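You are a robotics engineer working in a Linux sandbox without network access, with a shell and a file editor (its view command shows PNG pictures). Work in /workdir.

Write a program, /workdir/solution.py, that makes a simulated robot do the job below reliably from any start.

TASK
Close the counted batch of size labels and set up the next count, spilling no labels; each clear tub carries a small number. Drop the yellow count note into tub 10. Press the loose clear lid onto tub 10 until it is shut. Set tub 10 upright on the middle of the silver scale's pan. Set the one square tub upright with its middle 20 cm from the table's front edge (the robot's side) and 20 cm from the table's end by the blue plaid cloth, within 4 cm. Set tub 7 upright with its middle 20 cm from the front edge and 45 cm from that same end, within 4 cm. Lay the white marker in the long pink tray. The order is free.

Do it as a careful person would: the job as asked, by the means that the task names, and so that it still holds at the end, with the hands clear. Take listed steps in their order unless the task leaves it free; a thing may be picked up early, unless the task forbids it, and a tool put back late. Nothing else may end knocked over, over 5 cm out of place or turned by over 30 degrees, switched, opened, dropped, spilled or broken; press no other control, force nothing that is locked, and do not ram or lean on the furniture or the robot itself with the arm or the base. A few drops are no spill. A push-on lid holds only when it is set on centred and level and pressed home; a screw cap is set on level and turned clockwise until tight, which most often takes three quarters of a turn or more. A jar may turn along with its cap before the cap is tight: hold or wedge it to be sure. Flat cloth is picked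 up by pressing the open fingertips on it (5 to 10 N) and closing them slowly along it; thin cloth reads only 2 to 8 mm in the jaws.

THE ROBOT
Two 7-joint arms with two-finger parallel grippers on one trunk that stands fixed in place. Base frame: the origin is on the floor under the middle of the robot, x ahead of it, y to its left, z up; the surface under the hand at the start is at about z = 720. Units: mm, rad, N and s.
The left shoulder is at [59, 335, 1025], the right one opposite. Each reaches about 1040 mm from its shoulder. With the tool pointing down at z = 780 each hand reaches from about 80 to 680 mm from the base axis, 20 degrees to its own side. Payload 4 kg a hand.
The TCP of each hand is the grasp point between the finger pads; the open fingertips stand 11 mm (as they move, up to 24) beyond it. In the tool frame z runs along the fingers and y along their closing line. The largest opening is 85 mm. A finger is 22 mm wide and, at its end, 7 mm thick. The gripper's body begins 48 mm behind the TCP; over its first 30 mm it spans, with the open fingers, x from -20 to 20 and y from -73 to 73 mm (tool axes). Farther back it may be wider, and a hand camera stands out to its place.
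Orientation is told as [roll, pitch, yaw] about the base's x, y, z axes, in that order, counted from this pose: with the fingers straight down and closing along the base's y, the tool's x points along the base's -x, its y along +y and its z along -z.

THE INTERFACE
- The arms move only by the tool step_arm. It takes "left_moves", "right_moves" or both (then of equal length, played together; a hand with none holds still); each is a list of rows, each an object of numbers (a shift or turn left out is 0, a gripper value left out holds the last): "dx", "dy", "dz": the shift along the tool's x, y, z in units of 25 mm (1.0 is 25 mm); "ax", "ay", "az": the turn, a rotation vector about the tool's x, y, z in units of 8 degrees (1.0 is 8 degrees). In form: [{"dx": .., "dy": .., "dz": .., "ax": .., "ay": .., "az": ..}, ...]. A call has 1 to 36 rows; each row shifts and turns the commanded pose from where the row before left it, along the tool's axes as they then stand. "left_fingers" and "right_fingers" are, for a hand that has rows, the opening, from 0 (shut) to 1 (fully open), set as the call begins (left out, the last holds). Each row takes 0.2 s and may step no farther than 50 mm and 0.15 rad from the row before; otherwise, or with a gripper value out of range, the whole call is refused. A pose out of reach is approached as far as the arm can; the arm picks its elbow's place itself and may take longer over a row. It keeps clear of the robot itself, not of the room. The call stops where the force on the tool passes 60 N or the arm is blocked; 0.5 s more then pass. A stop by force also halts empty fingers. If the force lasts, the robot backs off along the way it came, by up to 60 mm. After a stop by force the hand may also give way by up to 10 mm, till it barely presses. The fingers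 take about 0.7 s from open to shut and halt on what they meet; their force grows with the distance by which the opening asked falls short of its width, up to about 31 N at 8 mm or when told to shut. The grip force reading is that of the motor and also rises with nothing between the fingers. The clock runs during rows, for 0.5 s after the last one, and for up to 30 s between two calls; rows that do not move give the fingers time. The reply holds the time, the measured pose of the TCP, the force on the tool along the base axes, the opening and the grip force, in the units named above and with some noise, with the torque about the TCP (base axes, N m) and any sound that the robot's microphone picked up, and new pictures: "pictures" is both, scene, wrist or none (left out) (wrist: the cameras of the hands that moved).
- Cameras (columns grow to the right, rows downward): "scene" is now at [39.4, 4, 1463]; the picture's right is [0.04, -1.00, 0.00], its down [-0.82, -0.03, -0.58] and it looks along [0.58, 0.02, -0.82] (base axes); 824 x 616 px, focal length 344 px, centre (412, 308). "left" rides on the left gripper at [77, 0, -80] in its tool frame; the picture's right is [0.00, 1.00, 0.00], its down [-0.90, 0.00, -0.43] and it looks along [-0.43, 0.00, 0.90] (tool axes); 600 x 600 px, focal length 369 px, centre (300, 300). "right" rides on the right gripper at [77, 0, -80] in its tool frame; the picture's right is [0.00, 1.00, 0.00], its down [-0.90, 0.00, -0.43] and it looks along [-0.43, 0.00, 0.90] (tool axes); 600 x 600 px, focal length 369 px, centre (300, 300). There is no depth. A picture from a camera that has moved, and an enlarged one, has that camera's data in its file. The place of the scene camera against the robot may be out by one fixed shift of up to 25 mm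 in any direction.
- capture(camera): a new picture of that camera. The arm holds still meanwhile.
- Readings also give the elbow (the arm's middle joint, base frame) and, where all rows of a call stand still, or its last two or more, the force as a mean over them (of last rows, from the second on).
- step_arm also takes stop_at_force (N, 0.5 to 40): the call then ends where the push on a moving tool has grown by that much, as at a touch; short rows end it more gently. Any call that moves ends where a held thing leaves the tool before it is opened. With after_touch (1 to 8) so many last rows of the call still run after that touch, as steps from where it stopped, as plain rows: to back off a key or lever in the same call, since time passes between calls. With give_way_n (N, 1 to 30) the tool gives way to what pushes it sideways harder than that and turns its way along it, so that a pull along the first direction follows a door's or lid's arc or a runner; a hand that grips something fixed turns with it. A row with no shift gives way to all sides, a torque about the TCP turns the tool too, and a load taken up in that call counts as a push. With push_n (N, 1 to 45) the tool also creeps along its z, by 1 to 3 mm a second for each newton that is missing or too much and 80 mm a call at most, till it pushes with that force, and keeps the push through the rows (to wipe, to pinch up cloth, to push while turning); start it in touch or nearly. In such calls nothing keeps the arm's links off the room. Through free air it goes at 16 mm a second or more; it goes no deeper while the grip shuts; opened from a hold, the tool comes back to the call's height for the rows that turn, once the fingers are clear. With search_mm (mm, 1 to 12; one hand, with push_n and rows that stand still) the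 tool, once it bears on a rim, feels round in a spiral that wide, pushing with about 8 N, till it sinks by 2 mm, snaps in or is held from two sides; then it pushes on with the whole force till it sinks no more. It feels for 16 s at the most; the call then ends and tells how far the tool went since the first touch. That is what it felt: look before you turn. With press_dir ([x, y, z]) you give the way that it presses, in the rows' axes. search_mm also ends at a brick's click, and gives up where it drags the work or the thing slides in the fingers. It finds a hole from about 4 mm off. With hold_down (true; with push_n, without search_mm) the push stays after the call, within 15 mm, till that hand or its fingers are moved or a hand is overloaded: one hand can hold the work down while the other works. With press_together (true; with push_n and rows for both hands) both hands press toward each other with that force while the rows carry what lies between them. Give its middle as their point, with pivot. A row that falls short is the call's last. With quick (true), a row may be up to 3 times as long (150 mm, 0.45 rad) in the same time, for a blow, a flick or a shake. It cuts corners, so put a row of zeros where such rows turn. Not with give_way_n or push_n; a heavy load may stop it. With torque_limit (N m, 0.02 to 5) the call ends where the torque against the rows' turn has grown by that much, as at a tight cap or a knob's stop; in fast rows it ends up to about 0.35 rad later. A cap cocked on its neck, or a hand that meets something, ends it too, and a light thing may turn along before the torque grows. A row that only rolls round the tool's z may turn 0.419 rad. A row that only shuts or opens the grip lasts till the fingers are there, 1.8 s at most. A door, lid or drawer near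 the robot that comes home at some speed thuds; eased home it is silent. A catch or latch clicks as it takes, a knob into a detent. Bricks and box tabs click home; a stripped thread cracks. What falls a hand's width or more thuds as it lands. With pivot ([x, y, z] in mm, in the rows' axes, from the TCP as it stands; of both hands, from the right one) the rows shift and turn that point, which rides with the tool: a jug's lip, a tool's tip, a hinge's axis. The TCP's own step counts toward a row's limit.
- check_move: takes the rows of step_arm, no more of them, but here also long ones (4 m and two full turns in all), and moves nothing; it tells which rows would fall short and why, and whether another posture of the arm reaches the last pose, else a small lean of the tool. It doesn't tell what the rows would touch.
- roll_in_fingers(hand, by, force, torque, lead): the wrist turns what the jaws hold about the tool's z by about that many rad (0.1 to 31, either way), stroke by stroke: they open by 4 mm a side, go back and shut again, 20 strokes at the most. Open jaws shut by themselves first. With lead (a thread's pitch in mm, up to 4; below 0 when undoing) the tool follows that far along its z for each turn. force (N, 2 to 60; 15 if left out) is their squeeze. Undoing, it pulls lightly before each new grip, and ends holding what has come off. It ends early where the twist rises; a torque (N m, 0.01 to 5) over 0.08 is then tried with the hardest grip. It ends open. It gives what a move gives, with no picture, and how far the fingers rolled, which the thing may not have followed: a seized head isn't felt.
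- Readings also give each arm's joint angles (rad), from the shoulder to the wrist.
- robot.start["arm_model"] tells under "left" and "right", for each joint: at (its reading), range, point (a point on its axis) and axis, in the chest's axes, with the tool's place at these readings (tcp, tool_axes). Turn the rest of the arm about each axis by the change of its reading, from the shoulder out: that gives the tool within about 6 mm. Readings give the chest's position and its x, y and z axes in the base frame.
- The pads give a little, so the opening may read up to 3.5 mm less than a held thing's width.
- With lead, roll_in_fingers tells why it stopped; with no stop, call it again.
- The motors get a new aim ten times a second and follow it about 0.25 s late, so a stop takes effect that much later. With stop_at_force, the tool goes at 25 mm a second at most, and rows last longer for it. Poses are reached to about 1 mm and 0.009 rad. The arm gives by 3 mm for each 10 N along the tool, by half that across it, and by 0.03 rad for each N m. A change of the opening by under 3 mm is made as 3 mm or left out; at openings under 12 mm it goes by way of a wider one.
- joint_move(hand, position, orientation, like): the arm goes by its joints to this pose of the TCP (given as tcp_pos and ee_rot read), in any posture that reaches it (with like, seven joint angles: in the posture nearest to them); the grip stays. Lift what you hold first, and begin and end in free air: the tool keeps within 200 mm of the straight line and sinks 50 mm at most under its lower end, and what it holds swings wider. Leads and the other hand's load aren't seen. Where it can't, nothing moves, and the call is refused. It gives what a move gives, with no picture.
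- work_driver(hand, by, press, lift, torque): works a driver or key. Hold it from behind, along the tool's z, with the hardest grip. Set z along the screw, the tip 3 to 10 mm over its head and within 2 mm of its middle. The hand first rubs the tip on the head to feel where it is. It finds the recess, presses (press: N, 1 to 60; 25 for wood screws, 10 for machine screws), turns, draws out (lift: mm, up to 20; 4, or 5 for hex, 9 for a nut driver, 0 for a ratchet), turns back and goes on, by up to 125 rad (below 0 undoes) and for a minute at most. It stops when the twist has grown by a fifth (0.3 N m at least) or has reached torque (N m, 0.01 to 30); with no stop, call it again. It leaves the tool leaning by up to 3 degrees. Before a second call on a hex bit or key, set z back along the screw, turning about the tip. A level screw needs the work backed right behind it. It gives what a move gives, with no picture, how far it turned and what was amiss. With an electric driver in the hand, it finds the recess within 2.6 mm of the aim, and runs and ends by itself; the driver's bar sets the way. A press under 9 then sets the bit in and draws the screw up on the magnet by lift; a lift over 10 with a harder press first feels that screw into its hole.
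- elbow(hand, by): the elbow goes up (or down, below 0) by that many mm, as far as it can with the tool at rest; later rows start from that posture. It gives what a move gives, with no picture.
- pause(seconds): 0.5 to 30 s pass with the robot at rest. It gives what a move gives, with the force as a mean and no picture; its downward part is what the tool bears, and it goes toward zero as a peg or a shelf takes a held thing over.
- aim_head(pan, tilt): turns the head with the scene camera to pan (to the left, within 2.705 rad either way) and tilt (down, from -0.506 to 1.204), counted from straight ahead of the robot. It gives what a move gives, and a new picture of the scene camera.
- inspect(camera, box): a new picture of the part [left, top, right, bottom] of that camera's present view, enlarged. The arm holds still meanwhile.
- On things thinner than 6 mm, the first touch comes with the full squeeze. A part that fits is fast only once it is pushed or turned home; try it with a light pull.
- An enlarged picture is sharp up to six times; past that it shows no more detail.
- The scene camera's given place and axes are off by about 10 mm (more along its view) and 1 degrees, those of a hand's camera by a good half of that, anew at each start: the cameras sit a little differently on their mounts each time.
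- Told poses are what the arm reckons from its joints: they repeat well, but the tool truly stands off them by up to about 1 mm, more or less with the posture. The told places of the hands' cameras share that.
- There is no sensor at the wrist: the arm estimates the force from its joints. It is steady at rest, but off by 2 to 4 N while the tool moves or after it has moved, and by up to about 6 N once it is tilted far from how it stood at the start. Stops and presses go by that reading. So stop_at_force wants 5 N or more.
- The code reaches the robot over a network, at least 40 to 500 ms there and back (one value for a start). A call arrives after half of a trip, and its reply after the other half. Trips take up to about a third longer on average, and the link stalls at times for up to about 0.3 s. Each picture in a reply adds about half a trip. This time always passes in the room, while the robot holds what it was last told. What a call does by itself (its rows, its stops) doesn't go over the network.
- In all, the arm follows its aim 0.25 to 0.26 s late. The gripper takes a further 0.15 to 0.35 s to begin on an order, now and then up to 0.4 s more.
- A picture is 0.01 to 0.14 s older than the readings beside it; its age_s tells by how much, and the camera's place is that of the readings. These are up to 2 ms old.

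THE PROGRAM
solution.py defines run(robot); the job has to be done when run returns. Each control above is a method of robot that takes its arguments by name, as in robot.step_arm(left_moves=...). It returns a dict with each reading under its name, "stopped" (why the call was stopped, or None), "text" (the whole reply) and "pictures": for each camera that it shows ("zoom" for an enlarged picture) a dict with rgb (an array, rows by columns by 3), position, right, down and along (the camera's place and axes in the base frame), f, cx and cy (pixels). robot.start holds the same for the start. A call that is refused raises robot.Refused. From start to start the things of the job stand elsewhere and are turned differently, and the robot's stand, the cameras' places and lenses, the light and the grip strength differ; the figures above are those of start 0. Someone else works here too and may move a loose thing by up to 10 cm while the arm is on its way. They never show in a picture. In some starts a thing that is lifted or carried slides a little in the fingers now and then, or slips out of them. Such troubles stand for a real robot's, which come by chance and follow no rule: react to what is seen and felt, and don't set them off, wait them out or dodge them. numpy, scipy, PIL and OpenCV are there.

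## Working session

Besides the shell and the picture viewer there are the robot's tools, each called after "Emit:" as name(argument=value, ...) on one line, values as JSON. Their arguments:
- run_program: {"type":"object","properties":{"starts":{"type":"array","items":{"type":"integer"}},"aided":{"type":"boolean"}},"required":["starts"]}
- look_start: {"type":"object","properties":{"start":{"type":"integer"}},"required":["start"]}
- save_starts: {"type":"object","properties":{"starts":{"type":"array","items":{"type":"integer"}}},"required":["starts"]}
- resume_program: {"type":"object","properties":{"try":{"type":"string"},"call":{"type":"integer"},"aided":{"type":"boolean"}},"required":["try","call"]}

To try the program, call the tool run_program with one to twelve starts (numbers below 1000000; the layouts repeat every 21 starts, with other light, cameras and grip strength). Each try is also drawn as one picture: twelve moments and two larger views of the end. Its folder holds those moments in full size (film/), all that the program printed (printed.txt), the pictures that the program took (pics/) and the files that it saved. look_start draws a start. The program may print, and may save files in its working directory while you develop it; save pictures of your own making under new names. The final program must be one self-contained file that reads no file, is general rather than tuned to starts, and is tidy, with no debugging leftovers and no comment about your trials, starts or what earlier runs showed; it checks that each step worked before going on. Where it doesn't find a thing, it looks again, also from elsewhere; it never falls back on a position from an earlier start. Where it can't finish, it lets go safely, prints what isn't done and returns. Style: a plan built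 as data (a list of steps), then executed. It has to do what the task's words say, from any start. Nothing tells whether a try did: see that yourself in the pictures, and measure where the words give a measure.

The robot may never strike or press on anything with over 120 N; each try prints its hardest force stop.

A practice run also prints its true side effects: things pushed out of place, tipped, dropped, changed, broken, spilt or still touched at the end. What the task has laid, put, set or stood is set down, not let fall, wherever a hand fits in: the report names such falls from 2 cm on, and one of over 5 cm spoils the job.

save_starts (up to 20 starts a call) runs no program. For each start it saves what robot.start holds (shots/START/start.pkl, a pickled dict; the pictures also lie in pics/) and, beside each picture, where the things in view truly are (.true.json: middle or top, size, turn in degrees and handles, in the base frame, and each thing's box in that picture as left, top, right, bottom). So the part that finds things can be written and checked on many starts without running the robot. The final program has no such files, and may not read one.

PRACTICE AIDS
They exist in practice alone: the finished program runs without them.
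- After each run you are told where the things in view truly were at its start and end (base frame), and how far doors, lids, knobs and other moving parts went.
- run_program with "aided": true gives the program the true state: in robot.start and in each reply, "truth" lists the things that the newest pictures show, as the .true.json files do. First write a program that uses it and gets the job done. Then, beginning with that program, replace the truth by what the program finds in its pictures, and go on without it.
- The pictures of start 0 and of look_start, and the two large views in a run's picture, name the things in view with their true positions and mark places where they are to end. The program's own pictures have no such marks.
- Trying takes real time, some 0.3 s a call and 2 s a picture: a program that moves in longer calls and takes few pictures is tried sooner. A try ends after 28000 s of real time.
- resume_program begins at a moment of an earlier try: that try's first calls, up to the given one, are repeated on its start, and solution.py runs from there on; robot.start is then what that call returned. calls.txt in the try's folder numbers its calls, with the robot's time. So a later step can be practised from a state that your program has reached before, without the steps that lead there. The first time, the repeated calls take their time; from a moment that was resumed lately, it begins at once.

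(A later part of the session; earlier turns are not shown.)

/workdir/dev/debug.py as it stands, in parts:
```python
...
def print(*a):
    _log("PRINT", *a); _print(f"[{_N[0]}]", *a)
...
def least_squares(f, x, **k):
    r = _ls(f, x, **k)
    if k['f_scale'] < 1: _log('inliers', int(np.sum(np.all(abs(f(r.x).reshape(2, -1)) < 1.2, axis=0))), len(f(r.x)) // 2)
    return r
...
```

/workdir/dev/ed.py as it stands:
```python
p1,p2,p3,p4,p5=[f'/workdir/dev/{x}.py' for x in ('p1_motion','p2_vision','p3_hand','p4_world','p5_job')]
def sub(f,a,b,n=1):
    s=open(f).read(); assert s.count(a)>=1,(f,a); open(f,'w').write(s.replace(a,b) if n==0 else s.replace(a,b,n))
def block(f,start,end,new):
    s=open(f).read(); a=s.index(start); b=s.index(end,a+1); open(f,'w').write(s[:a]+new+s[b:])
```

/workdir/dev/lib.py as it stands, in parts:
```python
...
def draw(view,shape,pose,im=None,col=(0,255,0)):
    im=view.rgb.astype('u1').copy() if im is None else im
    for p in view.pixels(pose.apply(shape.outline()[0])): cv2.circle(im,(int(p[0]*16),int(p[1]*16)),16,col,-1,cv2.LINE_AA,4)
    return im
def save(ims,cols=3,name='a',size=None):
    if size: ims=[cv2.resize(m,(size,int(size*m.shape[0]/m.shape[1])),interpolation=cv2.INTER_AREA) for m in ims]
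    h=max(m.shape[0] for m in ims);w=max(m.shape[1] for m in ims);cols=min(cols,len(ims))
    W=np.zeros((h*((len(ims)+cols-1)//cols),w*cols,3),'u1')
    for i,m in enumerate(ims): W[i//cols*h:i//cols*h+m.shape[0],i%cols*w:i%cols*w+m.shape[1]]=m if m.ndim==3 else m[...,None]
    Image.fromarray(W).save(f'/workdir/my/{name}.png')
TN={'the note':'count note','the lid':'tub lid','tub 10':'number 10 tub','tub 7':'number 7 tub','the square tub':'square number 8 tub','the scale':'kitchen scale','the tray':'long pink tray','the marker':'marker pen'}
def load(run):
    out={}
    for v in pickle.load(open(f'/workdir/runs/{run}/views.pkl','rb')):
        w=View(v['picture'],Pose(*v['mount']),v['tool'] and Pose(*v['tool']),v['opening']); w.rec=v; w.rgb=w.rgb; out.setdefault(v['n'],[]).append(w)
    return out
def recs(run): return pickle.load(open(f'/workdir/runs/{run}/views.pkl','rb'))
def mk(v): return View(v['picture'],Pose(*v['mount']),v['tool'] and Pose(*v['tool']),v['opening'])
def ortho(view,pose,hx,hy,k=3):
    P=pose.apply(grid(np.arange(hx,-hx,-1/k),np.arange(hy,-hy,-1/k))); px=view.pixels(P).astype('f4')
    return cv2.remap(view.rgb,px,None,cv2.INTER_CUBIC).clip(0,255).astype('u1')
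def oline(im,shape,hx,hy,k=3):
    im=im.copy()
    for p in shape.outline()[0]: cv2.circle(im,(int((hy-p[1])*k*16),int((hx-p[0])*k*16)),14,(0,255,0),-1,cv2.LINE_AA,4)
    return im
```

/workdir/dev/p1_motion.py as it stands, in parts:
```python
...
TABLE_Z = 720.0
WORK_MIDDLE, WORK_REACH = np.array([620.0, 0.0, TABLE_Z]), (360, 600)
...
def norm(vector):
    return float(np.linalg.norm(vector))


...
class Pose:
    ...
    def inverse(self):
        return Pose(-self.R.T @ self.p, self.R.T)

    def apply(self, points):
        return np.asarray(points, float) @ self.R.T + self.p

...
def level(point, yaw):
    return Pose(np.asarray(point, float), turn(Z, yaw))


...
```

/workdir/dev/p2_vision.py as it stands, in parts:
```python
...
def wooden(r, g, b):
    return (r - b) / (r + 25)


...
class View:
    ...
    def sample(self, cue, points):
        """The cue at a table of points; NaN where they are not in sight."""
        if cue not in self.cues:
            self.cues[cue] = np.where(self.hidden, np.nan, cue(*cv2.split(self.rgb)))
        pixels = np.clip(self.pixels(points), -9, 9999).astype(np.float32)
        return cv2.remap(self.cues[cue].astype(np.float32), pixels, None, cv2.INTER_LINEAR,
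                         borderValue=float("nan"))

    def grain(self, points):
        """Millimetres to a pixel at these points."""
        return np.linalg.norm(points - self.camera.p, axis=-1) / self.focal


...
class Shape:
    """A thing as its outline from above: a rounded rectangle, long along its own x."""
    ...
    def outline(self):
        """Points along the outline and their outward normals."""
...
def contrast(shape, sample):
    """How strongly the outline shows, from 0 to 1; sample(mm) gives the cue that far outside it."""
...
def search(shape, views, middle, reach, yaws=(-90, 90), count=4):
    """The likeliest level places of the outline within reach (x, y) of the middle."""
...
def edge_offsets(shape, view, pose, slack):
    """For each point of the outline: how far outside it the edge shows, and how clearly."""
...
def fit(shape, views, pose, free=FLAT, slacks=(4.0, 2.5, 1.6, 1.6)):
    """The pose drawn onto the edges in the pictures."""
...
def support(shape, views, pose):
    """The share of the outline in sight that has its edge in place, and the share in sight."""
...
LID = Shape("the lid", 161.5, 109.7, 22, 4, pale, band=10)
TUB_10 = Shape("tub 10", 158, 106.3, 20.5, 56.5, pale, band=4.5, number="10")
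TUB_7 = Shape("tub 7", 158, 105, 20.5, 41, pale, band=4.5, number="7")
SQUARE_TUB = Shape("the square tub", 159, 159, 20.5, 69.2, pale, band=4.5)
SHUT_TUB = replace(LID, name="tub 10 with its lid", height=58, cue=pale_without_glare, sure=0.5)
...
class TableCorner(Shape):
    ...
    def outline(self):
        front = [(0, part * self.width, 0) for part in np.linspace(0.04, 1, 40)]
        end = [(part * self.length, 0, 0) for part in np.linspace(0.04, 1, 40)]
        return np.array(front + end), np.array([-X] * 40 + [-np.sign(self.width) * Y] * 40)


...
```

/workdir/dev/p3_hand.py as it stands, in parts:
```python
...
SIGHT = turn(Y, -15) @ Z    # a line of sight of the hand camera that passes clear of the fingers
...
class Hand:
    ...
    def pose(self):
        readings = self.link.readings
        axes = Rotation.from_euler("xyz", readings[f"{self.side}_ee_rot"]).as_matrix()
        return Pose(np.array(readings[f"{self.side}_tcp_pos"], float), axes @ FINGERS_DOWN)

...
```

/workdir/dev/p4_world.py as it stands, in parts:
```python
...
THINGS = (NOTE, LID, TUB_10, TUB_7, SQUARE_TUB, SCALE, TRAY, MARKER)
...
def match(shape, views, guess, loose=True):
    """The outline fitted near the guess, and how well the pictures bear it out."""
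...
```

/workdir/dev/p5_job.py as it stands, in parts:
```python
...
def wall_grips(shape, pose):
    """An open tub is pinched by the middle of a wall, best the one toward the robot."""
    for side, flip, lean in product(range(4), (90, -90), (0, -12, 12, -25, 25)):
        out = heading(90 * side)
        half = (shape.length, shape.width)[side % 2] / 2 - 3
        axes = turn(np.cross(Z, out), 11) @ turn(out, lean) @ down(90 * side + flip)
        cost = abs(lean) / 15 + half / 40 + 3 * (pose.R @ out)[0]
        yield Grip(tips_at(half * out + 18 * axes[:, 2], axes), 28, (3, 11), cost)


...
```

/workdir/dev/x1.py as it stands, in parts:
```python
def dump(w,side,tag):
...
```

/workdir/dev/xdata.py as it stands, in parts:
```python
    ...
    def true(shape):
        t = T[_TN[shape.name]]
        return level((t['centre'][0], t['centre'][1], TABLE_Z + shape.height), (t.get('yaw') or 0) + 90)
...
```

```bash
cd /workdir && cat > dev/q6.py <<'E'
# collect per-point hit data of true and false tub candidates, in survey and close views
exec(open('/workdir/dev/lib.py').read())
runs=sorted(os.path.basename(os.path.dirname(f)) for f in glob.glob('/workdir/runs/03[34]_*/views.pkl'))
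D=[]
for run in runs:
    R=recs(run); T={}
    for r in R[:12]: T.update(r['truth'])
    V=[mk(r) for r in R[:12]]
    for shape in (SQUARE_TUB,TUB_7,TUB_10):
        t=np.array(T[TN[shape.name]]['centre'])
        for g in search(shape,V,WORK_MIDDLE+shape.height*Z,WORK_REACH,count=8):
            p=fit(shape,V,g); D.append((run,None,shape.name,p.p,p.R,norm((p.p-t)[:2])))
    for i,r in enumerate(R):
        if i<12 or r['tool'] is None or r['opening']<80: continue
        v=mk(r); ray=Pose(*r['tool']).R@SIGHT
        for shape in (SQUARE_TUB,TUB_7,TUB_10):
            z=TABLE_Z+shape.height; mid=v.camera.p+ray*(z-v.camera.p[2])/ray[2]
            if run.startswith('033') and not any(f[0]==shape.name for f in r['fits']): continue
            t=np.array(r['truth'].get(TN[shape.name],{'centre':[0,0,0]})['centre'])
            for g in search(shape,[v],mid,125,count=2):
                p,s=match(shape,[v],g)
                if s>0.45: D.append((run,i,shape.name,p.p,p.R,norm((p.p-t)[:2])))
    print(run,len(D),flush=True)
pickle.dump(D,open('/workdir/dev/cands.pkl','wb'))
E
time python3 dev/q6.py
```

```text
033_start1 42
033_start17 84
033_start2 146
033_start4 185
033_start5 258
033_start6 307
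034_start12 376
034_start13 446
034_start14 509
034_start16 571
034_start18 638
034_start20 706
034_start29 771
real	1m46.019s
user	2m2.086s
sys	0m6.715s
```

```bash
cd /workdir && cat > dev/q7.py <<'E'
exec(open('/workdir/dev/lib.py').read())
D=pickle.load(open('/workdir/dev/cands.pkl','rb'))
SH={s.name:s for s in THINGS}
out=[]; cur=None
for run,i,name,p,Rm,err in D:
    if run!=cur: R=recs(run); cur=run; V=[mk(r) for r in R]
    views=V[:12] if i is None else [V[i]]
    shape=SH[name]; pose=Pose(p,Rm); pts,nrm=shape.outline()
    rows=[]
    for view in views:
        off,step=edge_offsets(shape,view,pose,shape.blur+2.3)
        con=contrast(shape,lambda mm: view.sample(shape.cue,pose.apply((pts+mm*nrm)[None]))[0])
        rows.append((off,step,con,view.grain(pose.p)))
    out.append((run,i,name,p,err,rows))
pickle.dump(out,open('/workdir/dev/cands2.pkl','wb'))
E
python3 dev/q7.py; cat > dev/q8.py <<'E'
exec(open('/workdir/dev/lib.py').read())
D=pickle.load(open('/workdir/dev/cands2.pkl','rb'))
SH={s.name:s for s in THINGS}
def per(shape,rows,tol=1.0,thr=0.07):
    h=np.array([(abs(o)<tol*(shape.blur+g))&(np.nan_to_num(s)>thr) for o,s,c,g in rows]); w=np.array([np.isfinite(s)/g**3 for o,s,c,g in rows])
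    with np.errstate(all='ignore'): return (h*w).sum(0)/w.sum(0)
def old(shape,rows):
    s=per(shape,rows); return np.nanmean(s),np.isfinite(s).mean()
def weakest(shape,rows,k=4,thr=0.07,tol=1.0):
    s=per(shape,rows,tol,thr); parts=[np.nanmean(x) for x in np.array_split(s,k) if np.isfinite(x).mean()>0.3]
    return (np.nanmean(s)+min(parts or [0]))/2,np.isfinite(s).mean()
def run_(shape,rows,n=0.2,thr=0.07,tol=1.0,fill=0.6):
    s=per(shape,rows,tol,thr); v=np.isfinite(s); m=max(3,int(n*len(s))); f=np.where(v,s,fill)
    w=np.convolve(np.r_[f,f[:m-1]],np.ones(m)/m,'valid')
    return (np.nanmean(s)+w.min())/2,v.mean()
import warnings; warnings.simplefilter('ignore')
for nm,f in [('old',old),('w4',weakest),('w4 thr.15',lambda s,r:weakest(s,r,thr=.15)),('w8',lambda s,r:weakest(s,r,8)),('run.25',lambda s,r:run_(s,r,.25)),('run.25 thr.15',lambda s,r:run_(s,r,.25,.15)),('run.25 fill.8',lambda s,r:run_(s,r,.25,.1,1,.8))]:
    print('==',nm)
    for name in ('the square tub','tub 7','tub 10'):
        for close in (0,1):
            A=[(f(SH[name],d[5]),d) for d in D if d[2]==name and (d[1] is not None)==close]
            A=[a for a in A if a[0][1]>0.4]
            t=sorted(a[0][0] for a in A if a[1][4]<4); fa=sorted((a[0][0] for a in A if a[1][4]>12),reverse=True)
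            print(f"{name[:10]:10} {'close' if close else 'surv '} true({len(t)})",np.round(t[:5],2),'med',round(np.median(t),2),' false',np.round(fa[:7],2))
E
python3 dev/q8.py
```

```text
== old
the square surv  true(13) [0.63 0.65 0.69 0.71 0.74] med 0.77  false [0.9  0.88 0.87 0.86 0.8  0.79 0.78]
the square close true(31) [0.26 0.32 0.4  0.42 0.48] med 0.78  false [0.87 0.85 0.85 0.83 0.82 0.82 0.72]
tub 7      surv  true(13) [0.82 0.88 0.89 0.97 0.97] med 0.97  false [0.79 0.76 0.76 0.75 0.75 0.75 0.74]
tub 7      close true(31) [0.81 0.81 0.86 0.91 0.96] med 1.0  false [0.96 0.96 0.94 0.94 0.92 0.88 0.86]
tub 10     surv  true(13) [0.83 0.84 0.87 0.9  0.91] med 0.93  false [0.93 0.93 0.92 0.84 0.84 0.82 0.79]
tub 10     close true(31) [0.96 0.97 0.97 0.99 0.99] med 1.0  false [0.96 0.95 0.91 0.89 0.89 0.88 0.88]
== w4
the square surv  true(13) [0.35 0.38 0.42 0.44 0.45] med 0.46  false [0.83 0.78 0.72 0.72 0.7  0.69 0.6 ]
the square close true(31) [0.13 0.16 0.2  0.21 0.27] med 0.48  false [0.86 0.84 0.82 0.82 0.82 0.81 0.61]
tub 7      surv  true(13) [0.64 0.8  0.81 0.95 0.95] med 0.96  false [0.73 0.67 0.67 0.66 0.65 0.64 0.64]
tub 7      close true(31) [0.61 0.69 0.7  0.83 0.93] med 1.0  false [0.96 0.96 0.93 0.92 0.89 0.89 0.81]
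tub 10     surv  true(13) [0.74 0.79 0.83 0.83 0.85] med 0.87  false [0.91 0.91 0.91 0.76 0.75 0.74 0.66]
tub 10     close true(31) [0.93 0.93 0.96 0.97 0.97] med 1.0  false [0.95 0.9  0.87 0.86 0.86 0.86 0.84]
== w4 thr.15
the square surv  true(13) [0.34 0.35 0.35 0.42 0.42] med 0.44  false [0.81 0.76 0.7  0.69 0.6  0.6  0.58]
the square close true(31) [0.13 0.16 0.2  0.21 0.27] med 0.46  false [0.86 0.84 0.82 0.82 0.82 0.81 0.53]
tub 7      surv  true(13) [0.64 0.8  0.8  0.93 0.94] med 0.96  false [0.72 0.64 0.63 0.63 0.62 0.62 0.61]
tub 7      close true(31) [0.61 0.61 0.67 0.83 0.87] med 1.0  false [0.96 0.95 0.93 0.89 0.89 0.88 0.77]
tub 10     surv  true(13) [0.72 0.79 0.83 0.83 0.83] med 0.87  false [0.91 0.86 0.75 0.71 0.64 0.63 0.62]
tub 10     close true(31) [0.82 0.9  0.93 0.93 0.96] med 1.0  false [0.91 0.87 0.87 0.86 0.86 0.85 0.82]
== w8
the square surv  true(13) [0.33 0.35 0.38 0.39 0.39] med 0.39  false [0.81 0.75 0.73 0.72 0.64 0.64 0.62]
the square close true(31) [0.13 0.16 0.2  0.21 0.24] med 0.39  false [0.84 0.79 0.79 0.76 0.72 0.72 0.53]
tub 7      surv  true(13) [0.47 0.61 0.74 0.93 0.94] med 0.95  false [0.72 0.63 0.63 0.62 0.61 0.61 0.61]
tub 7      close true(31) [0.4  0.58 0.65 0.81 0.88] med 1.0  false [0.93 0.88 0.86 0.83 0.8  0.66 0.56]
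tub 10     surv  true(13) [0.66 0.75 0.8  0.81 0.82] med 0.85  false [0.86 0.86 0.86 0.72 0.7  0.67 0.59]
tub 10     close true(31) [0.88 0.93 0.94 0.94 0.94] med 1.0  false [0.93 0.82 0.8  0.79 0.79 0.78 0.77]
== run.25
the square surv  true(13) [0.35 0.38 0.42 0.44 0.45] med 0.45  false [0.73 0.73 0.72 0.7  0.67 0.63 0.63]
the square close true(31) [0.13 0.16 0.2  0.21 0.27] med 0.46  false [0.72 0.7  0.69 0.69 0.69 0.69 0.58]
tub 7      surv  true(13) [0.59 0.79 0.79 0.8  0.87] med 0.93  false [0.71 0.63 0.63 0.62 0.61 0.61 0.61]
tub 7      close true(31) [0.51 0.64 0.67 0.77 0.9 ] med 1.0  false [0.92 0.89 0.78 0.78 0.73 0.69 0.67]
tub 10     surv  true(13) [0.74 0.78 0.8  0.81 0.84] med 0.85  false [0.76 0.76 0.76 0.71 0.69 0.69 0.62]
tub 10     close true(31) [0.9  0.93 0.93 0.97 0.97] med 1.0  false [0.9  0.85 0.81 0.81 0.78 0.76 0.74]
== run.25 thr.15
the square surv  true(13) [0.34 0.35 0.35 0.42 0.42] med 0.44  false [0.71 0.71 0.7  0.68 0.63 0.61 0.61]
the square close true(31) [0.13 0.16 0.2  0.21 0.27] med 0.46  false [0.72 0.7  0.69 0.69 0.69 0.69 0.55]
tub 7      surv  true(13) [0.58 0.79 0.79 0.8  0.86] med 0.92  false [0.69 0.62 0.61 0.61 0.6  0.57 0.56]
tub 7      close true(31) [0.51 0.57 0.6  0.77 0.86] med 1.0  false [0.89 0.85 0.78 0.78 0.69 0.69 0.67]
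tub 10     surv  true(13) [0.72 0.78 0.8  0.81 0.81] med 0.85  false [0.76 0.75 0.67 0.67 0.6  0.6  0.58]
tub 10     close true(31) [0.77 0.9  0.9  0.93 0.93] med 1.0  false [0.86 0.85 0.77 0.73 0.71 0.7  0.66]
== run.25 fill.8
the square surv  true(13) [0.34 0.35 0.35 0.42 0.43] med 0.45  false [0.81 0.78 0.78 0.78 0.68 0.68 0.67]
the square close true(31) [0.13 0.16 0.2  0.21 0.27] med 0.46  false [0.82 0.79 0.78 0.77 0.77 0.77 0.58]
tub 7      surv  true(13) [0.61 0.79 0.81 0.9  0.92] med 0.94  false [0.7  0.62 0.62 0.61 0.6  0.59 0.58]
tub 7      close true(31) [0.51 0.57 0.63 0.77 0.87] med 1.0  false [0.92 0.89 0.88 0.88 0.78 0.77 0.67]
tub 10     surv  true(13) [0.72 0.78 0.8  0.81 0.81] med 0.85  false [0.86 0.86 0.86 0.68 0.64 0.63 0.63]
tub 10     close true(31) [0.77 0.9  0.93 0.93 0.93] med 1.0  false [0.88 0.86 0.85 0.82 0.8  0.78 0.78]
```

```bash
cd /workdir && cat > dev/q9.py <<'E'
exec(open('/workdir/dev/lib.py').read())
D=pickle.load(open('/workdir/dev/cands2.pkl','rb'))
ims=[]
sel=[d for d in D if d[2]=='the square tub' and d[1] is not None and d[4]<4 and d[0].startswith('034')]
for d in sel[:8]:
    R=recs(d[0]); v=mk(R[d[1]]); t=R[d[1]]['truth']['square number 8 tub']['centre']
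    pose=level((t[0],t[1],TABLE_Z+SQUARE_TUB.height),0)
    print(d[0],d[1],(d[3]-pose.p).round(1),v.camera.p.round(),support(SQUARE_TUB,[v],pose))
    ims.append(oline(ortho(v,pose,110,100,2),SQUARE_TUB,110,100,2))
save(ims,4,'a')
E
python3 dev/q9.py
```

```text
034_start12 15 [-1.4  0.5  0. ] [ 701.  205. 1006.] (0.40217391304347827, 1.0)
034_start12 16 [0.4 1.1 0. ] [ 700.  295. 1030.] (0.5217391304347826, 1.0)
034_start13 15 [-1.3 -0.   0. ] [ 747.  152. 1013.] (0.717391304347826, 1.0)
034_start13 16 [ 1.1 -0.1  0. ] [ 752.  250. 1036.] (0.5543478260869565, 1.0)
034_start14 15 [-0.5  0.3  0. ] [ 749.  207. 1013.] (0.782608695652174, 1.0)
034_start14 16 [1.2 0.1 0. ] [ 752.  294. 1038.] (0.6739130434782609, 1.0)
034_start16 15 [-1.4  1.2  0. ] [ 754.  205. 1012.] (0.31521739130434784, 1.0)
034_start16 16 [1.4 1.2 0. ] [ 748.  300. 1034.] (0.7717391304347826, 1.0)
```

View /workdir/my/a.png

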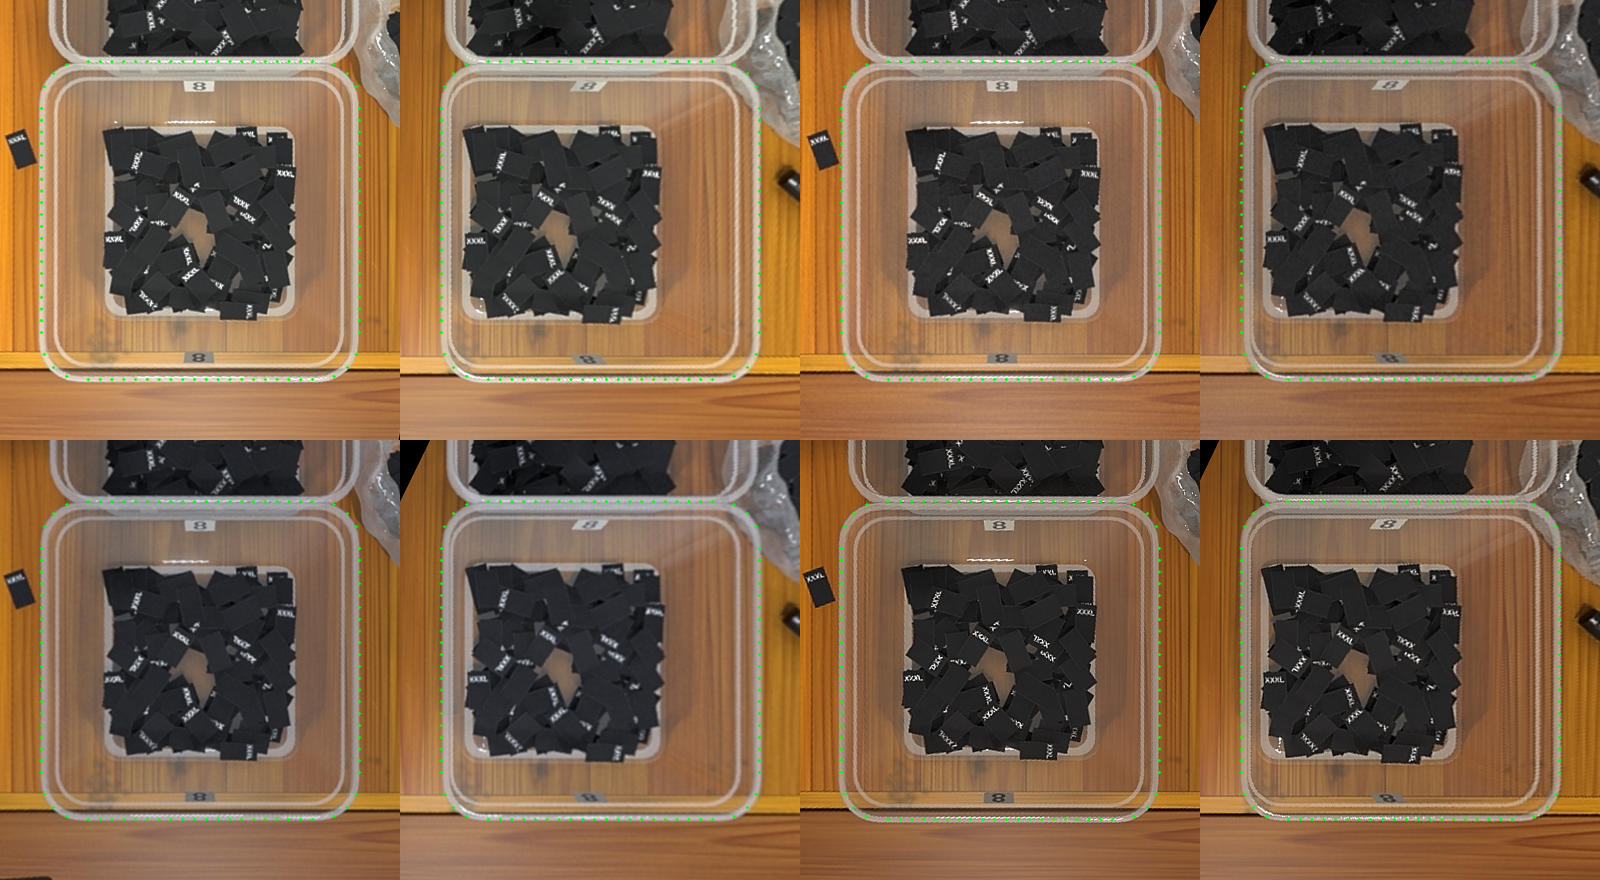

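```bash
cd /workdir && cat > dev/q10.py <<'E'
exec(open('/workdir/dev/lib.py').read())
D=pickle.load(open('/workdir/dev/cands2.pkl','rb'))
for base,ids in ((SQUARE_TUB,(15,16)),(TUB_7,(12,13)),(TUB_10,(18,19))):
  res=[]
  for run in sorted({d[0] for d in D if d[0].startswith('034')}):
    R=recs(run); sel=[d for d in D if d[0]==run and d[2]==base.name and d[1] is not None and d[4]<4]
    idx=sorted({d[1] for d in sel}); 
    if len(idx)<2: continue
    V=[mk(R[i]) for i in idx]; t=R[idx[0]]['truth'][TN[base.name]]
    pose=level((*t['centre'][:2],TABLE_Z+base.height),t['yaw']+90); shape=base
    for it in range(5):
        pts,nrm=shape.outline(); A=[];b=[]
        for v in V:
            off,st=edge_offsets(shape,v,pose,3.0); ray=pts-pose.inverse().apply(v.camera.p)
            sense=nrm-np.outer(np.sum(nrm*ray,1)/ray[:,2],Z)
            ok=(np.nan_to_num(st)>0.15)
            if base is SQUARE_TUB: ok&=(nrm@pose.R.T)[:,0]<0.9
            A.append(np.c_[sense,np.cross(pts,sense)[:,2]/100,abs(nrm[:,0])/2,abs(nrm[:,1])/2][ok]); b.append(off[ok])
        A=np.vstack(A);b=np.concatenate(b)
        if base is SQUARE_TUB: A=np.c_[A[:,:4],A[:,4]+A[:,5]]
        x=least_squares(lambda x:A@x-b,np.zeros(A.shape[1]),loss='cauchy',f_scale=.4).x
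        pose=pose@level(x[:3],math.degrees(x[3]/100)); shape=replace(shape,length=shape.length+x[4],width=shape.width+x[-1])
    res.append((pose.p[2]-720,shape.length,shape.width)); print(base.name,run,len(V),np.round(res[-1],1),(pose.p[:2]-t['centre'][:2]).round(1))
  print('   mean',np.median(res,0))
E
python3 dev/q10.py
```

```text
the square tub 034_start12 2 [ 71.3 158.7 158.7] [-1.   0.8]
the square tub 034_start13 2 [ 70.9 158.9 158.9] [-0.7 -0.6]
the square tub 034_start14 2 [ 71.9 157.9 157.9] [-0.3  0.2]
the square tub 034_start16 2 [ 71.6 158.5 158.5] [-0.6  0.9]
the square tub 034_start18 2 [ 70.4 159.2 159.2] [-0.4  0.3]
the square tub 034_start20 2 [ 71.4 158.8 158.8] [-0.6  0.6]
the square tub 034_start29 2 [ 71.8 158.  158. ] [-0.1 -0.1]
   mean [ 71.37 158.67 158.67]
tub 7 034_start12 2 [ 41.5 158.7 105.6] [-0.1  0.8]
tub 7 034_start13 2 [ 43.7 157.4 104.5] [-0.3  0.1]
tub 7 034_start14 2 [ 42.6 157.4 104.6] [-0.4  0.3]
tub 7 034_start16 2 [ 41.4 158.7 105.6] [-0.6 -0.2]
tub 7 034_start18 2 [ 42.9 157.9 104.9] [0.9 0. ]
tub 7 034_start20 2 [ 42.4 158.7 105.5] [ 0.4 -0.4]
tub 7 034_start29 2 [ 40.9 159.6 106.2] [0.7 0.6]
   mean [ 42.44 158.69 105.52]
tub 10 034_start12 2 [ 56.8 158.7 107. ] [-1.  1.]
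tub 10 034_start13 2 [ 55.8 159.5 107.4] [-1.2 -0.3]
tub 10 034_start14 2 [ 58.  157.7 106.4] [ 0.2 -0.2]
tub 10 034_start16 2 [ 55.4 159.7 107.6] [-0.  -0.7]
tub 10 034_start18 2 [ 56.6 158.8 107. ] [-0.3 -0.4]
tub 10 034_start20 2 [ 55.4 160.  107.9] [ 0.3 -0.5]
tub 10 034_start29 2 [ 56.7 158.7 106.7] [-0.8  0.3]
   mean [ 56.61 158.8  106.98]
```

```bash
cd /workdir && cat > dev/e.py <<'E'
exec(open('/workdir/dev/ed.py').read())
sub(p2,'Shape("tub 10", 158, 106.3, 20.5, 56.5,','Shape("tub 10", 158.6, 106.8, 20.5, 56.5,')
sub(p2,'Shape("tub 7", 158, 105, 20.5, 41,','Shape("tub 7", 158.4, 105.3, 20.5, 42.4,')
sub(p2,'Shape("the square tub", 159, 159, 20.5, 69.2,','Shape("the square tub", 158.7, 158.7, 20.5, 71.2,')
sub(p5,'half * out + 18 * axes[:, 2]','half * out + 19.5 * axes[:, 2]')
sub(p2,'''    return (r - b) / (r + 25)
''','''    return np.maximum(r - g, 12) / 60
''')
E
python3 dev/e.py; cat > dev/q11.py <<'E'
exec(open('/workdir/dev/lib.py').read())
D=pickle.load(open('/workdir/dev/cands2.pkl','rb'))
ims=[]
for shape in (SQUARE_TUB,TUB_7,TUB_10):
    sel=[d for d in D if d[2]==shape.name and d[1] is not None and d[4]<4 and d[0] in('034_start12','034_start14','034_start29')]
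    for d in sel[:6]:
        R=recs(d[0]); v=mk(R[d[1]]); t=R[d[1]]['truth'][TN[shape.name]]
        pose=fit(shape,[v],level((*t['centre'][:2],TABLE_Z+shape.height),t['yaw']+90)); pts,nrm=shape.outline()
        P=v.sample(pale,pose.apply(pts[:,None]+np.arange(-16,8,.1)[:,None]*nrm[:,None]))
        im=np.clip((np.nan_to_num(P)-3.3)*130,0,255).astype('u1'); im=cv2.resize(im,None,fx=1,fy=3,interpolation=cv2.INTER_NEAREST); im=cv2.cvtColor(im,cv2.COLOR_GRAY2RGB)
        for x in (60,110,160): im[::6,x]=(255,0,0)
        ims.append(np.pad(im,((0,6),(0,6),(0,0)))); print(shape.name,np.round(support(shape,[v],pose),2))
save(ims,6,'a')
E
python3 dev/q11.py | tr '\n' ' '
```

```text
the square tub [0.78 1.  ] the square tub [0.78 1.  ] the square tub [0.78 1.  ] the square tub [0.78 1.  ] the square tub [0.78 1.  ] the square tub [0.77 1.  ] tub 7 [1. 1.] tub 7 [0.97 1.  ] tub 7 [1. 1.] tub 7 [0.96 1.  ] tub 7 [0.96 1.  ] tub 7 [0.94 1.  ] tub 10 [1. 1.] tub 10 [1. 1.] tub 10 [1. 1.] tub 10 [1. 1.] tub 10 [0.96 1.  ] tub 10 [0.99 1.  ] 
```

View /workdir/my/a.png

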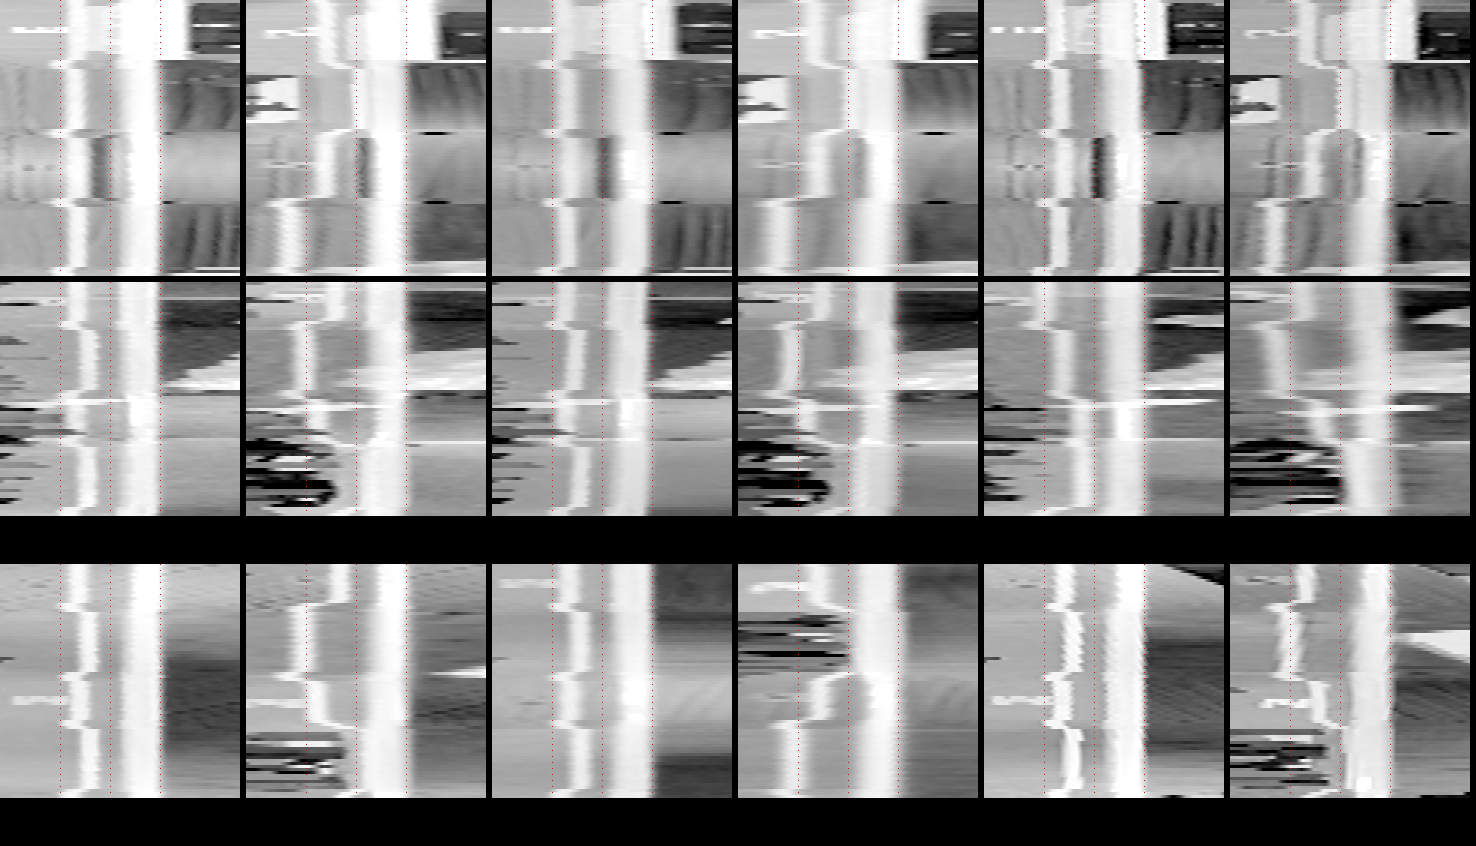

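```bash
cd /workdir && cat > dev/q7.py <<'E'
exec(open('/workdir/dev/lib.py').read())
D=pickle.load(open('/workdir/dev/cands.pkl','rb'))
SH={s.name:s for s in THINGS}
out=[]; cur=None
for run,i,name,p,Rm,err in D:
    if run!=cur: R=recs(run); cur=run; V=[mk(r) for r in R]
    views=V[:12] if i is None else [V[i]]
    shape=SH[name]; pose=Pose(p,Rm); pts,nrm=shape.outline()
    rows=[]
    for view in views:
        off,step=edge_offsets(shape,view,pose,shape.blur+2.3)
        con=view.sample(shape.cue,pose.apply(pts[:,None]+np.array([-2,2.])[:,None]*nrm[:,None]))
        rows.append((off,step,con,view.grain(pose.p)))
    out.append((run,i,name,p,err,rows))
pickle.dump(out,open('/workdir/dev/cands2.pkl','wb'))
E
python3 dev/q6.py >/dev/null; python3 dev/q7.py; cat > dev/q8.py <<'E'
exec(open('/workdir/dev/lib.py').read())
D=pickle.load(open('/workdir/dev/cands2.pkl','rb'))
SH={s.name:s for s in THINGS}
import warnings; warnings.simplefilter('ignore')
def per(shape,rows,thr=0.07,lim=0.2,strict=0):
    H=[];W=[]
    for o,s,c,g in rows:
        h=(abs(o)<shape.blur+g)&(np.nan_to_num(s)>thr); w=np.isfinite(s)/g**3
        if h.any() and lim:
            rim=np.nanmedian(c[h,0]); palish=c>rim-lim
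            w=w*~(~h&palish.all(1))
            if strict: h&=c[:,0]>rim-strict
        H.append(h);W.append(w)
    H=np.array(H);W=np.array(W)
    return (H*W).sum(0)/W.sum(0)
def old(shape,rows,**k):
    s=per(shape,rows,**k); return np.nanmean(s),np.isfinite(s).mean()
def run_(shape,rows,n=0.25,fill=0.7,**k):
    s=per(shape,rows,**k); v=np.isfinite(s); m=max(3,int(n*len(s))); f=np.where(v,s,fill)
    w=np.convolve(np.r_[f,f[:m-1]],np.ones(m)/m,'valid')
    return (np.nanmean(s)+w.min())/2,v.mean()
def prod(shape,rows,**k):
    s,v=old(shape,rows,**k); return s*min(1,0.3+v),v
from functools import partial as P
for nm,f in [('old',P(old,lim=0)),('unk',old),('unk strict',P(old,strict=.3)),('prod strict',P(prod,strict=.3)),('run strict',P(run_,strict=.3))]:
    print('==',nm)
    for name in ('the square tub','tub 7','tub 10'):
        for close in (0,1):
            A=[(f(SH[name],d[5]),d) for d in D if d[2]==name and (d[1] is not None)==close]
            A=[a for a in A if a[0][1]>0.4]
            t=sorted(a[0][0] for a in A if a[1][4]<4); fa=sorted((a[0][0] for a in A if a[1][4]>12),reverse=True)
            print(f"{name[:10]:10} {'close' if close else 'surv '} true({len(t)})",np.round(t[:5],2),'med',round(np.median(t),2),' false',np.round(fa[:7],2))
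E
python3 dev/q8.py
```

```text
== old
the square surv  true(13) [0.64 0.64 0.67 0.67 0.68] med 0.69  false [0.89 0.86 0.83 0.78 0.77 0.76 0.73]
the square close true(31) [0.39 0.58 0.76 0.77 0.78] med 0.78  false [0.87 0.86 0.85 0.85 0.85 0.83 0.81]
tub 7      surv  true(13) [0.89 0.92 0.92 0.93 0.95] med 0.95  false [0.83 0.82 0.81 0.8  0.79 0.79 0.76]
tub 7      close true(31) [0.94 0.96 0.96 0.96 0.97] med 1.0  false [0.95 0.95 0.94 0.92 0.92 0.91 0.89]
tub 10     surv  true(13) [0.87 0.89 0.92 0.93 0.93] med 0.95  false [0.93 0.92 0.9  0.82 0.82 0.81 0.81]
tub 10     close true(31) [0.96 0.97 0.99 0.99 0.99] med 1.0  false [1.   0.96 0.91 0.89 0.88 0.88 0.88]
== unk
the square surv  true(13) [0.79 0.85 0.85 0.89 0.9 ] med 0.94  false [0.91 0.88 0.83 0.79 0.79 0.77 0.76]
the square close true(31) [0.4  0.58 0.8  0.83 0.88] med 1.0  false [1.   0.89 0.87 0.87 0.87 0.87 0.86]
tub 7      surv  true(13) [0.89 0.93 0.93 0.94 0.96] med 0.97  false [0.99 0.89 0.86 0.85 0.83 0.83 0.83]
tub 7      close true(31) [0.99 0.99 0.99 1.   1.  ] med 1.0  false [0.96 0.96 0.96 0.94 0.94 0.92 0.92]
tub 10     surv  true(13) [0.87 0.89 0.92 0.93 0.94] med 0.95  false [0.96 0.94 0.91 0.86 0.84 0.83 0.83]
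tub 10     close true(31) [0.96 0.99 0.99 1.   1.  ] med 1.0  false [1.   1.   0.96 0.94 0.93 0.93 0.92]
== unk strict
the square surv  true(13) [0.79 0.85 0.85 0.89 0.9 ] med 0.94  false [0.78 0.77 0.76 0.74 0.74 0.74 0.72]
the square close true(31) [0.4  0.58 0.74 0.74 0.77] med 1.0  false [0.87 0.87 0.87 0.86 0.84 0.82 0.81]
tub 7      surv  true(13) [0.89 0.93 0.93 0.94 0.96] med 0.97  false [0.83 0.83 0.81 0.81 0.76 0.75 0.75]
tub 7      close true(31) [0.99 0.99 0.99 1.   1.  ] med 1.0  false [0.91 0.86 0.83 0.83 0.81 0.81 0.8 ]
tub 10     surv  true(13) [0.87 0.89 0.91 0.93 0.94] med 0.95  false [0.8  0.8  0.79 0.79 0.77 0.77 0.76]
tub 10     close true(31) [0.96 0.99 0.99 1.   1.  ] med 1.0  false [1.   1.   0.94 0.94 0.93 0.93 0.92]
== prod strict
the square surv  true(13) [0.79 0.85 0.85 0.89 0.9 ] med 0.94  false [0.71 0.63 0.58 0.58 0.58 0.57 0.57]
the square close true(31) [0.4  0.58 0.74 0.74 0.77] med 1.0  false [0.82 0.81 0.71 0.68 0.67 0.66 0.66]
tub 7      surv  true(13) [0.89 0.93 0.93 0.94 0.95] med 0.97  false [0.81 0.81 0.78 0.76 0.75 0.75 0.74]
tub 7      close true(31) [0.99 0.99 0.99 1.   1.  ] med 1.0  false [0.9  0.86 0.83 0.83 0.81 0.81 0.8 ]
tub 10     surv  true(13) [0.87 0.89 0.91 0.93 0.94] med 0.95  false [0.79 0.79 0.75 0.74 0.74 0.74 0.71]
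tub 10     close true(31) [0.96 0.99 0.99 1.   1.  ] med 1.0  false [0.97 0.94 0.94 0.93 0.93 0.92 0.91]
== run strict
the square surv  true(13) [0.51 0.76 0.77 0.78 0.8 ] med 0.84  false [0.64 0.6  0.6  0.59 0.56 0.56 0.56]
the square close true(31) [0.2  0.31 0.39 0.43 0.45] med 0.87  false [0.77 0.77 0.77 0.77 0.65 0.64 0.62]
tub 7      surv  true(13) [0.78 0.84 0.84 0.89 0.89] med 0.91  false [0.7  0.7  0.68 0.68 0.65 0.64 0.64]
tub 7      close true(31) [0.95 0.97 0.97 0.98 0.98] med 1.0  false [0.8  0.7  0.7  0.68 0.64 0.64 0.59]
tub 10     surv  true(13) [0.81 0.82 0.85 0.86 0.87] med 0.89  false [0.69 0.66 0.64 0.61 0.6  0.6  0.59]
tub 10     close true(31) [0.9  0.97 0.97 0.98 0.99] med 1.0  false [0.87 0.87 0.86 0.85 0.85 0.83 0.82]
```

```bash
cd /workdir && sed -i '/^from functools import partial/,$d' dev/q8.py && cat > dev/q12.py <<'E'
exec(open('/workdir/dev/q8.py').read())
ims=[]
for d in D:
    if d[2]=='the square tub' and d[1] is not None:
        s,v=prod(SQUARE_TUB,d[5],strict=.3)
        if (d[4]<12 and s<.9) or (d[4]>12 and s>.66):
            print(d[0],d[1],d[3].round(1),round(d[4],1),round(s,2),round(v,2))
            if len(ims)<12:
                C=pickle.load(open('/workdir/dev/cands.pkl','rb')); c=next(c for c in C if c[0]==d[0] and c[1]==d[1] and (c[3]==d[3]).all())
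                im=draw(mk(recs(d[0])[d[1]]),SQUARE_TUB,Pose(c[3],c[4])); cv2.putText(im,f"{d[4]:.0f} {s:.2f}",(5,590),0,1.5,(255,255,0),3); ims.append(im)
save(ims,4,'a',400)
E
python3 dev/q12.py
```

```text
033_start1 36 [1000.8  215.3  791.2] 254.1 0.67 0.57
033_start2 36 [994.7 164.  798.7] 248.3 0.81 0.66
033_start2 53 [999.8 165.1 791.2] 253.1 0.68 0.58
033_start5 36 [997.  114.2 798.5] 250.5 0.82 0.71
033_start6 36 [1000.1  166.4  791.2] 254.4 0.66 0.58
034_start12 16 [700.5 207.2 791.2] 1.3 0.58 0.99
034_start14 15 [750.  206.2 791.2] 0.2 0.8 0.98
034_start14 16 [751.2 206.2 791.2] 1.2 0.74 1.0
034_start16 16 [751.4 207.4 791.2] 1.9 0.74 0.98
034_start18 18 [501.5   6.6 791.2] 352.0 0.71 0.75
034_start20 16 [751.3 207.1 791.2] 1.7 0.4 0.98
034_start29 15 [799.1 256.9 791.2] 0.2 0.88 0.89
034_start29 16 [800.2 256.9 791.2] 1.2 0.77 0.99
```

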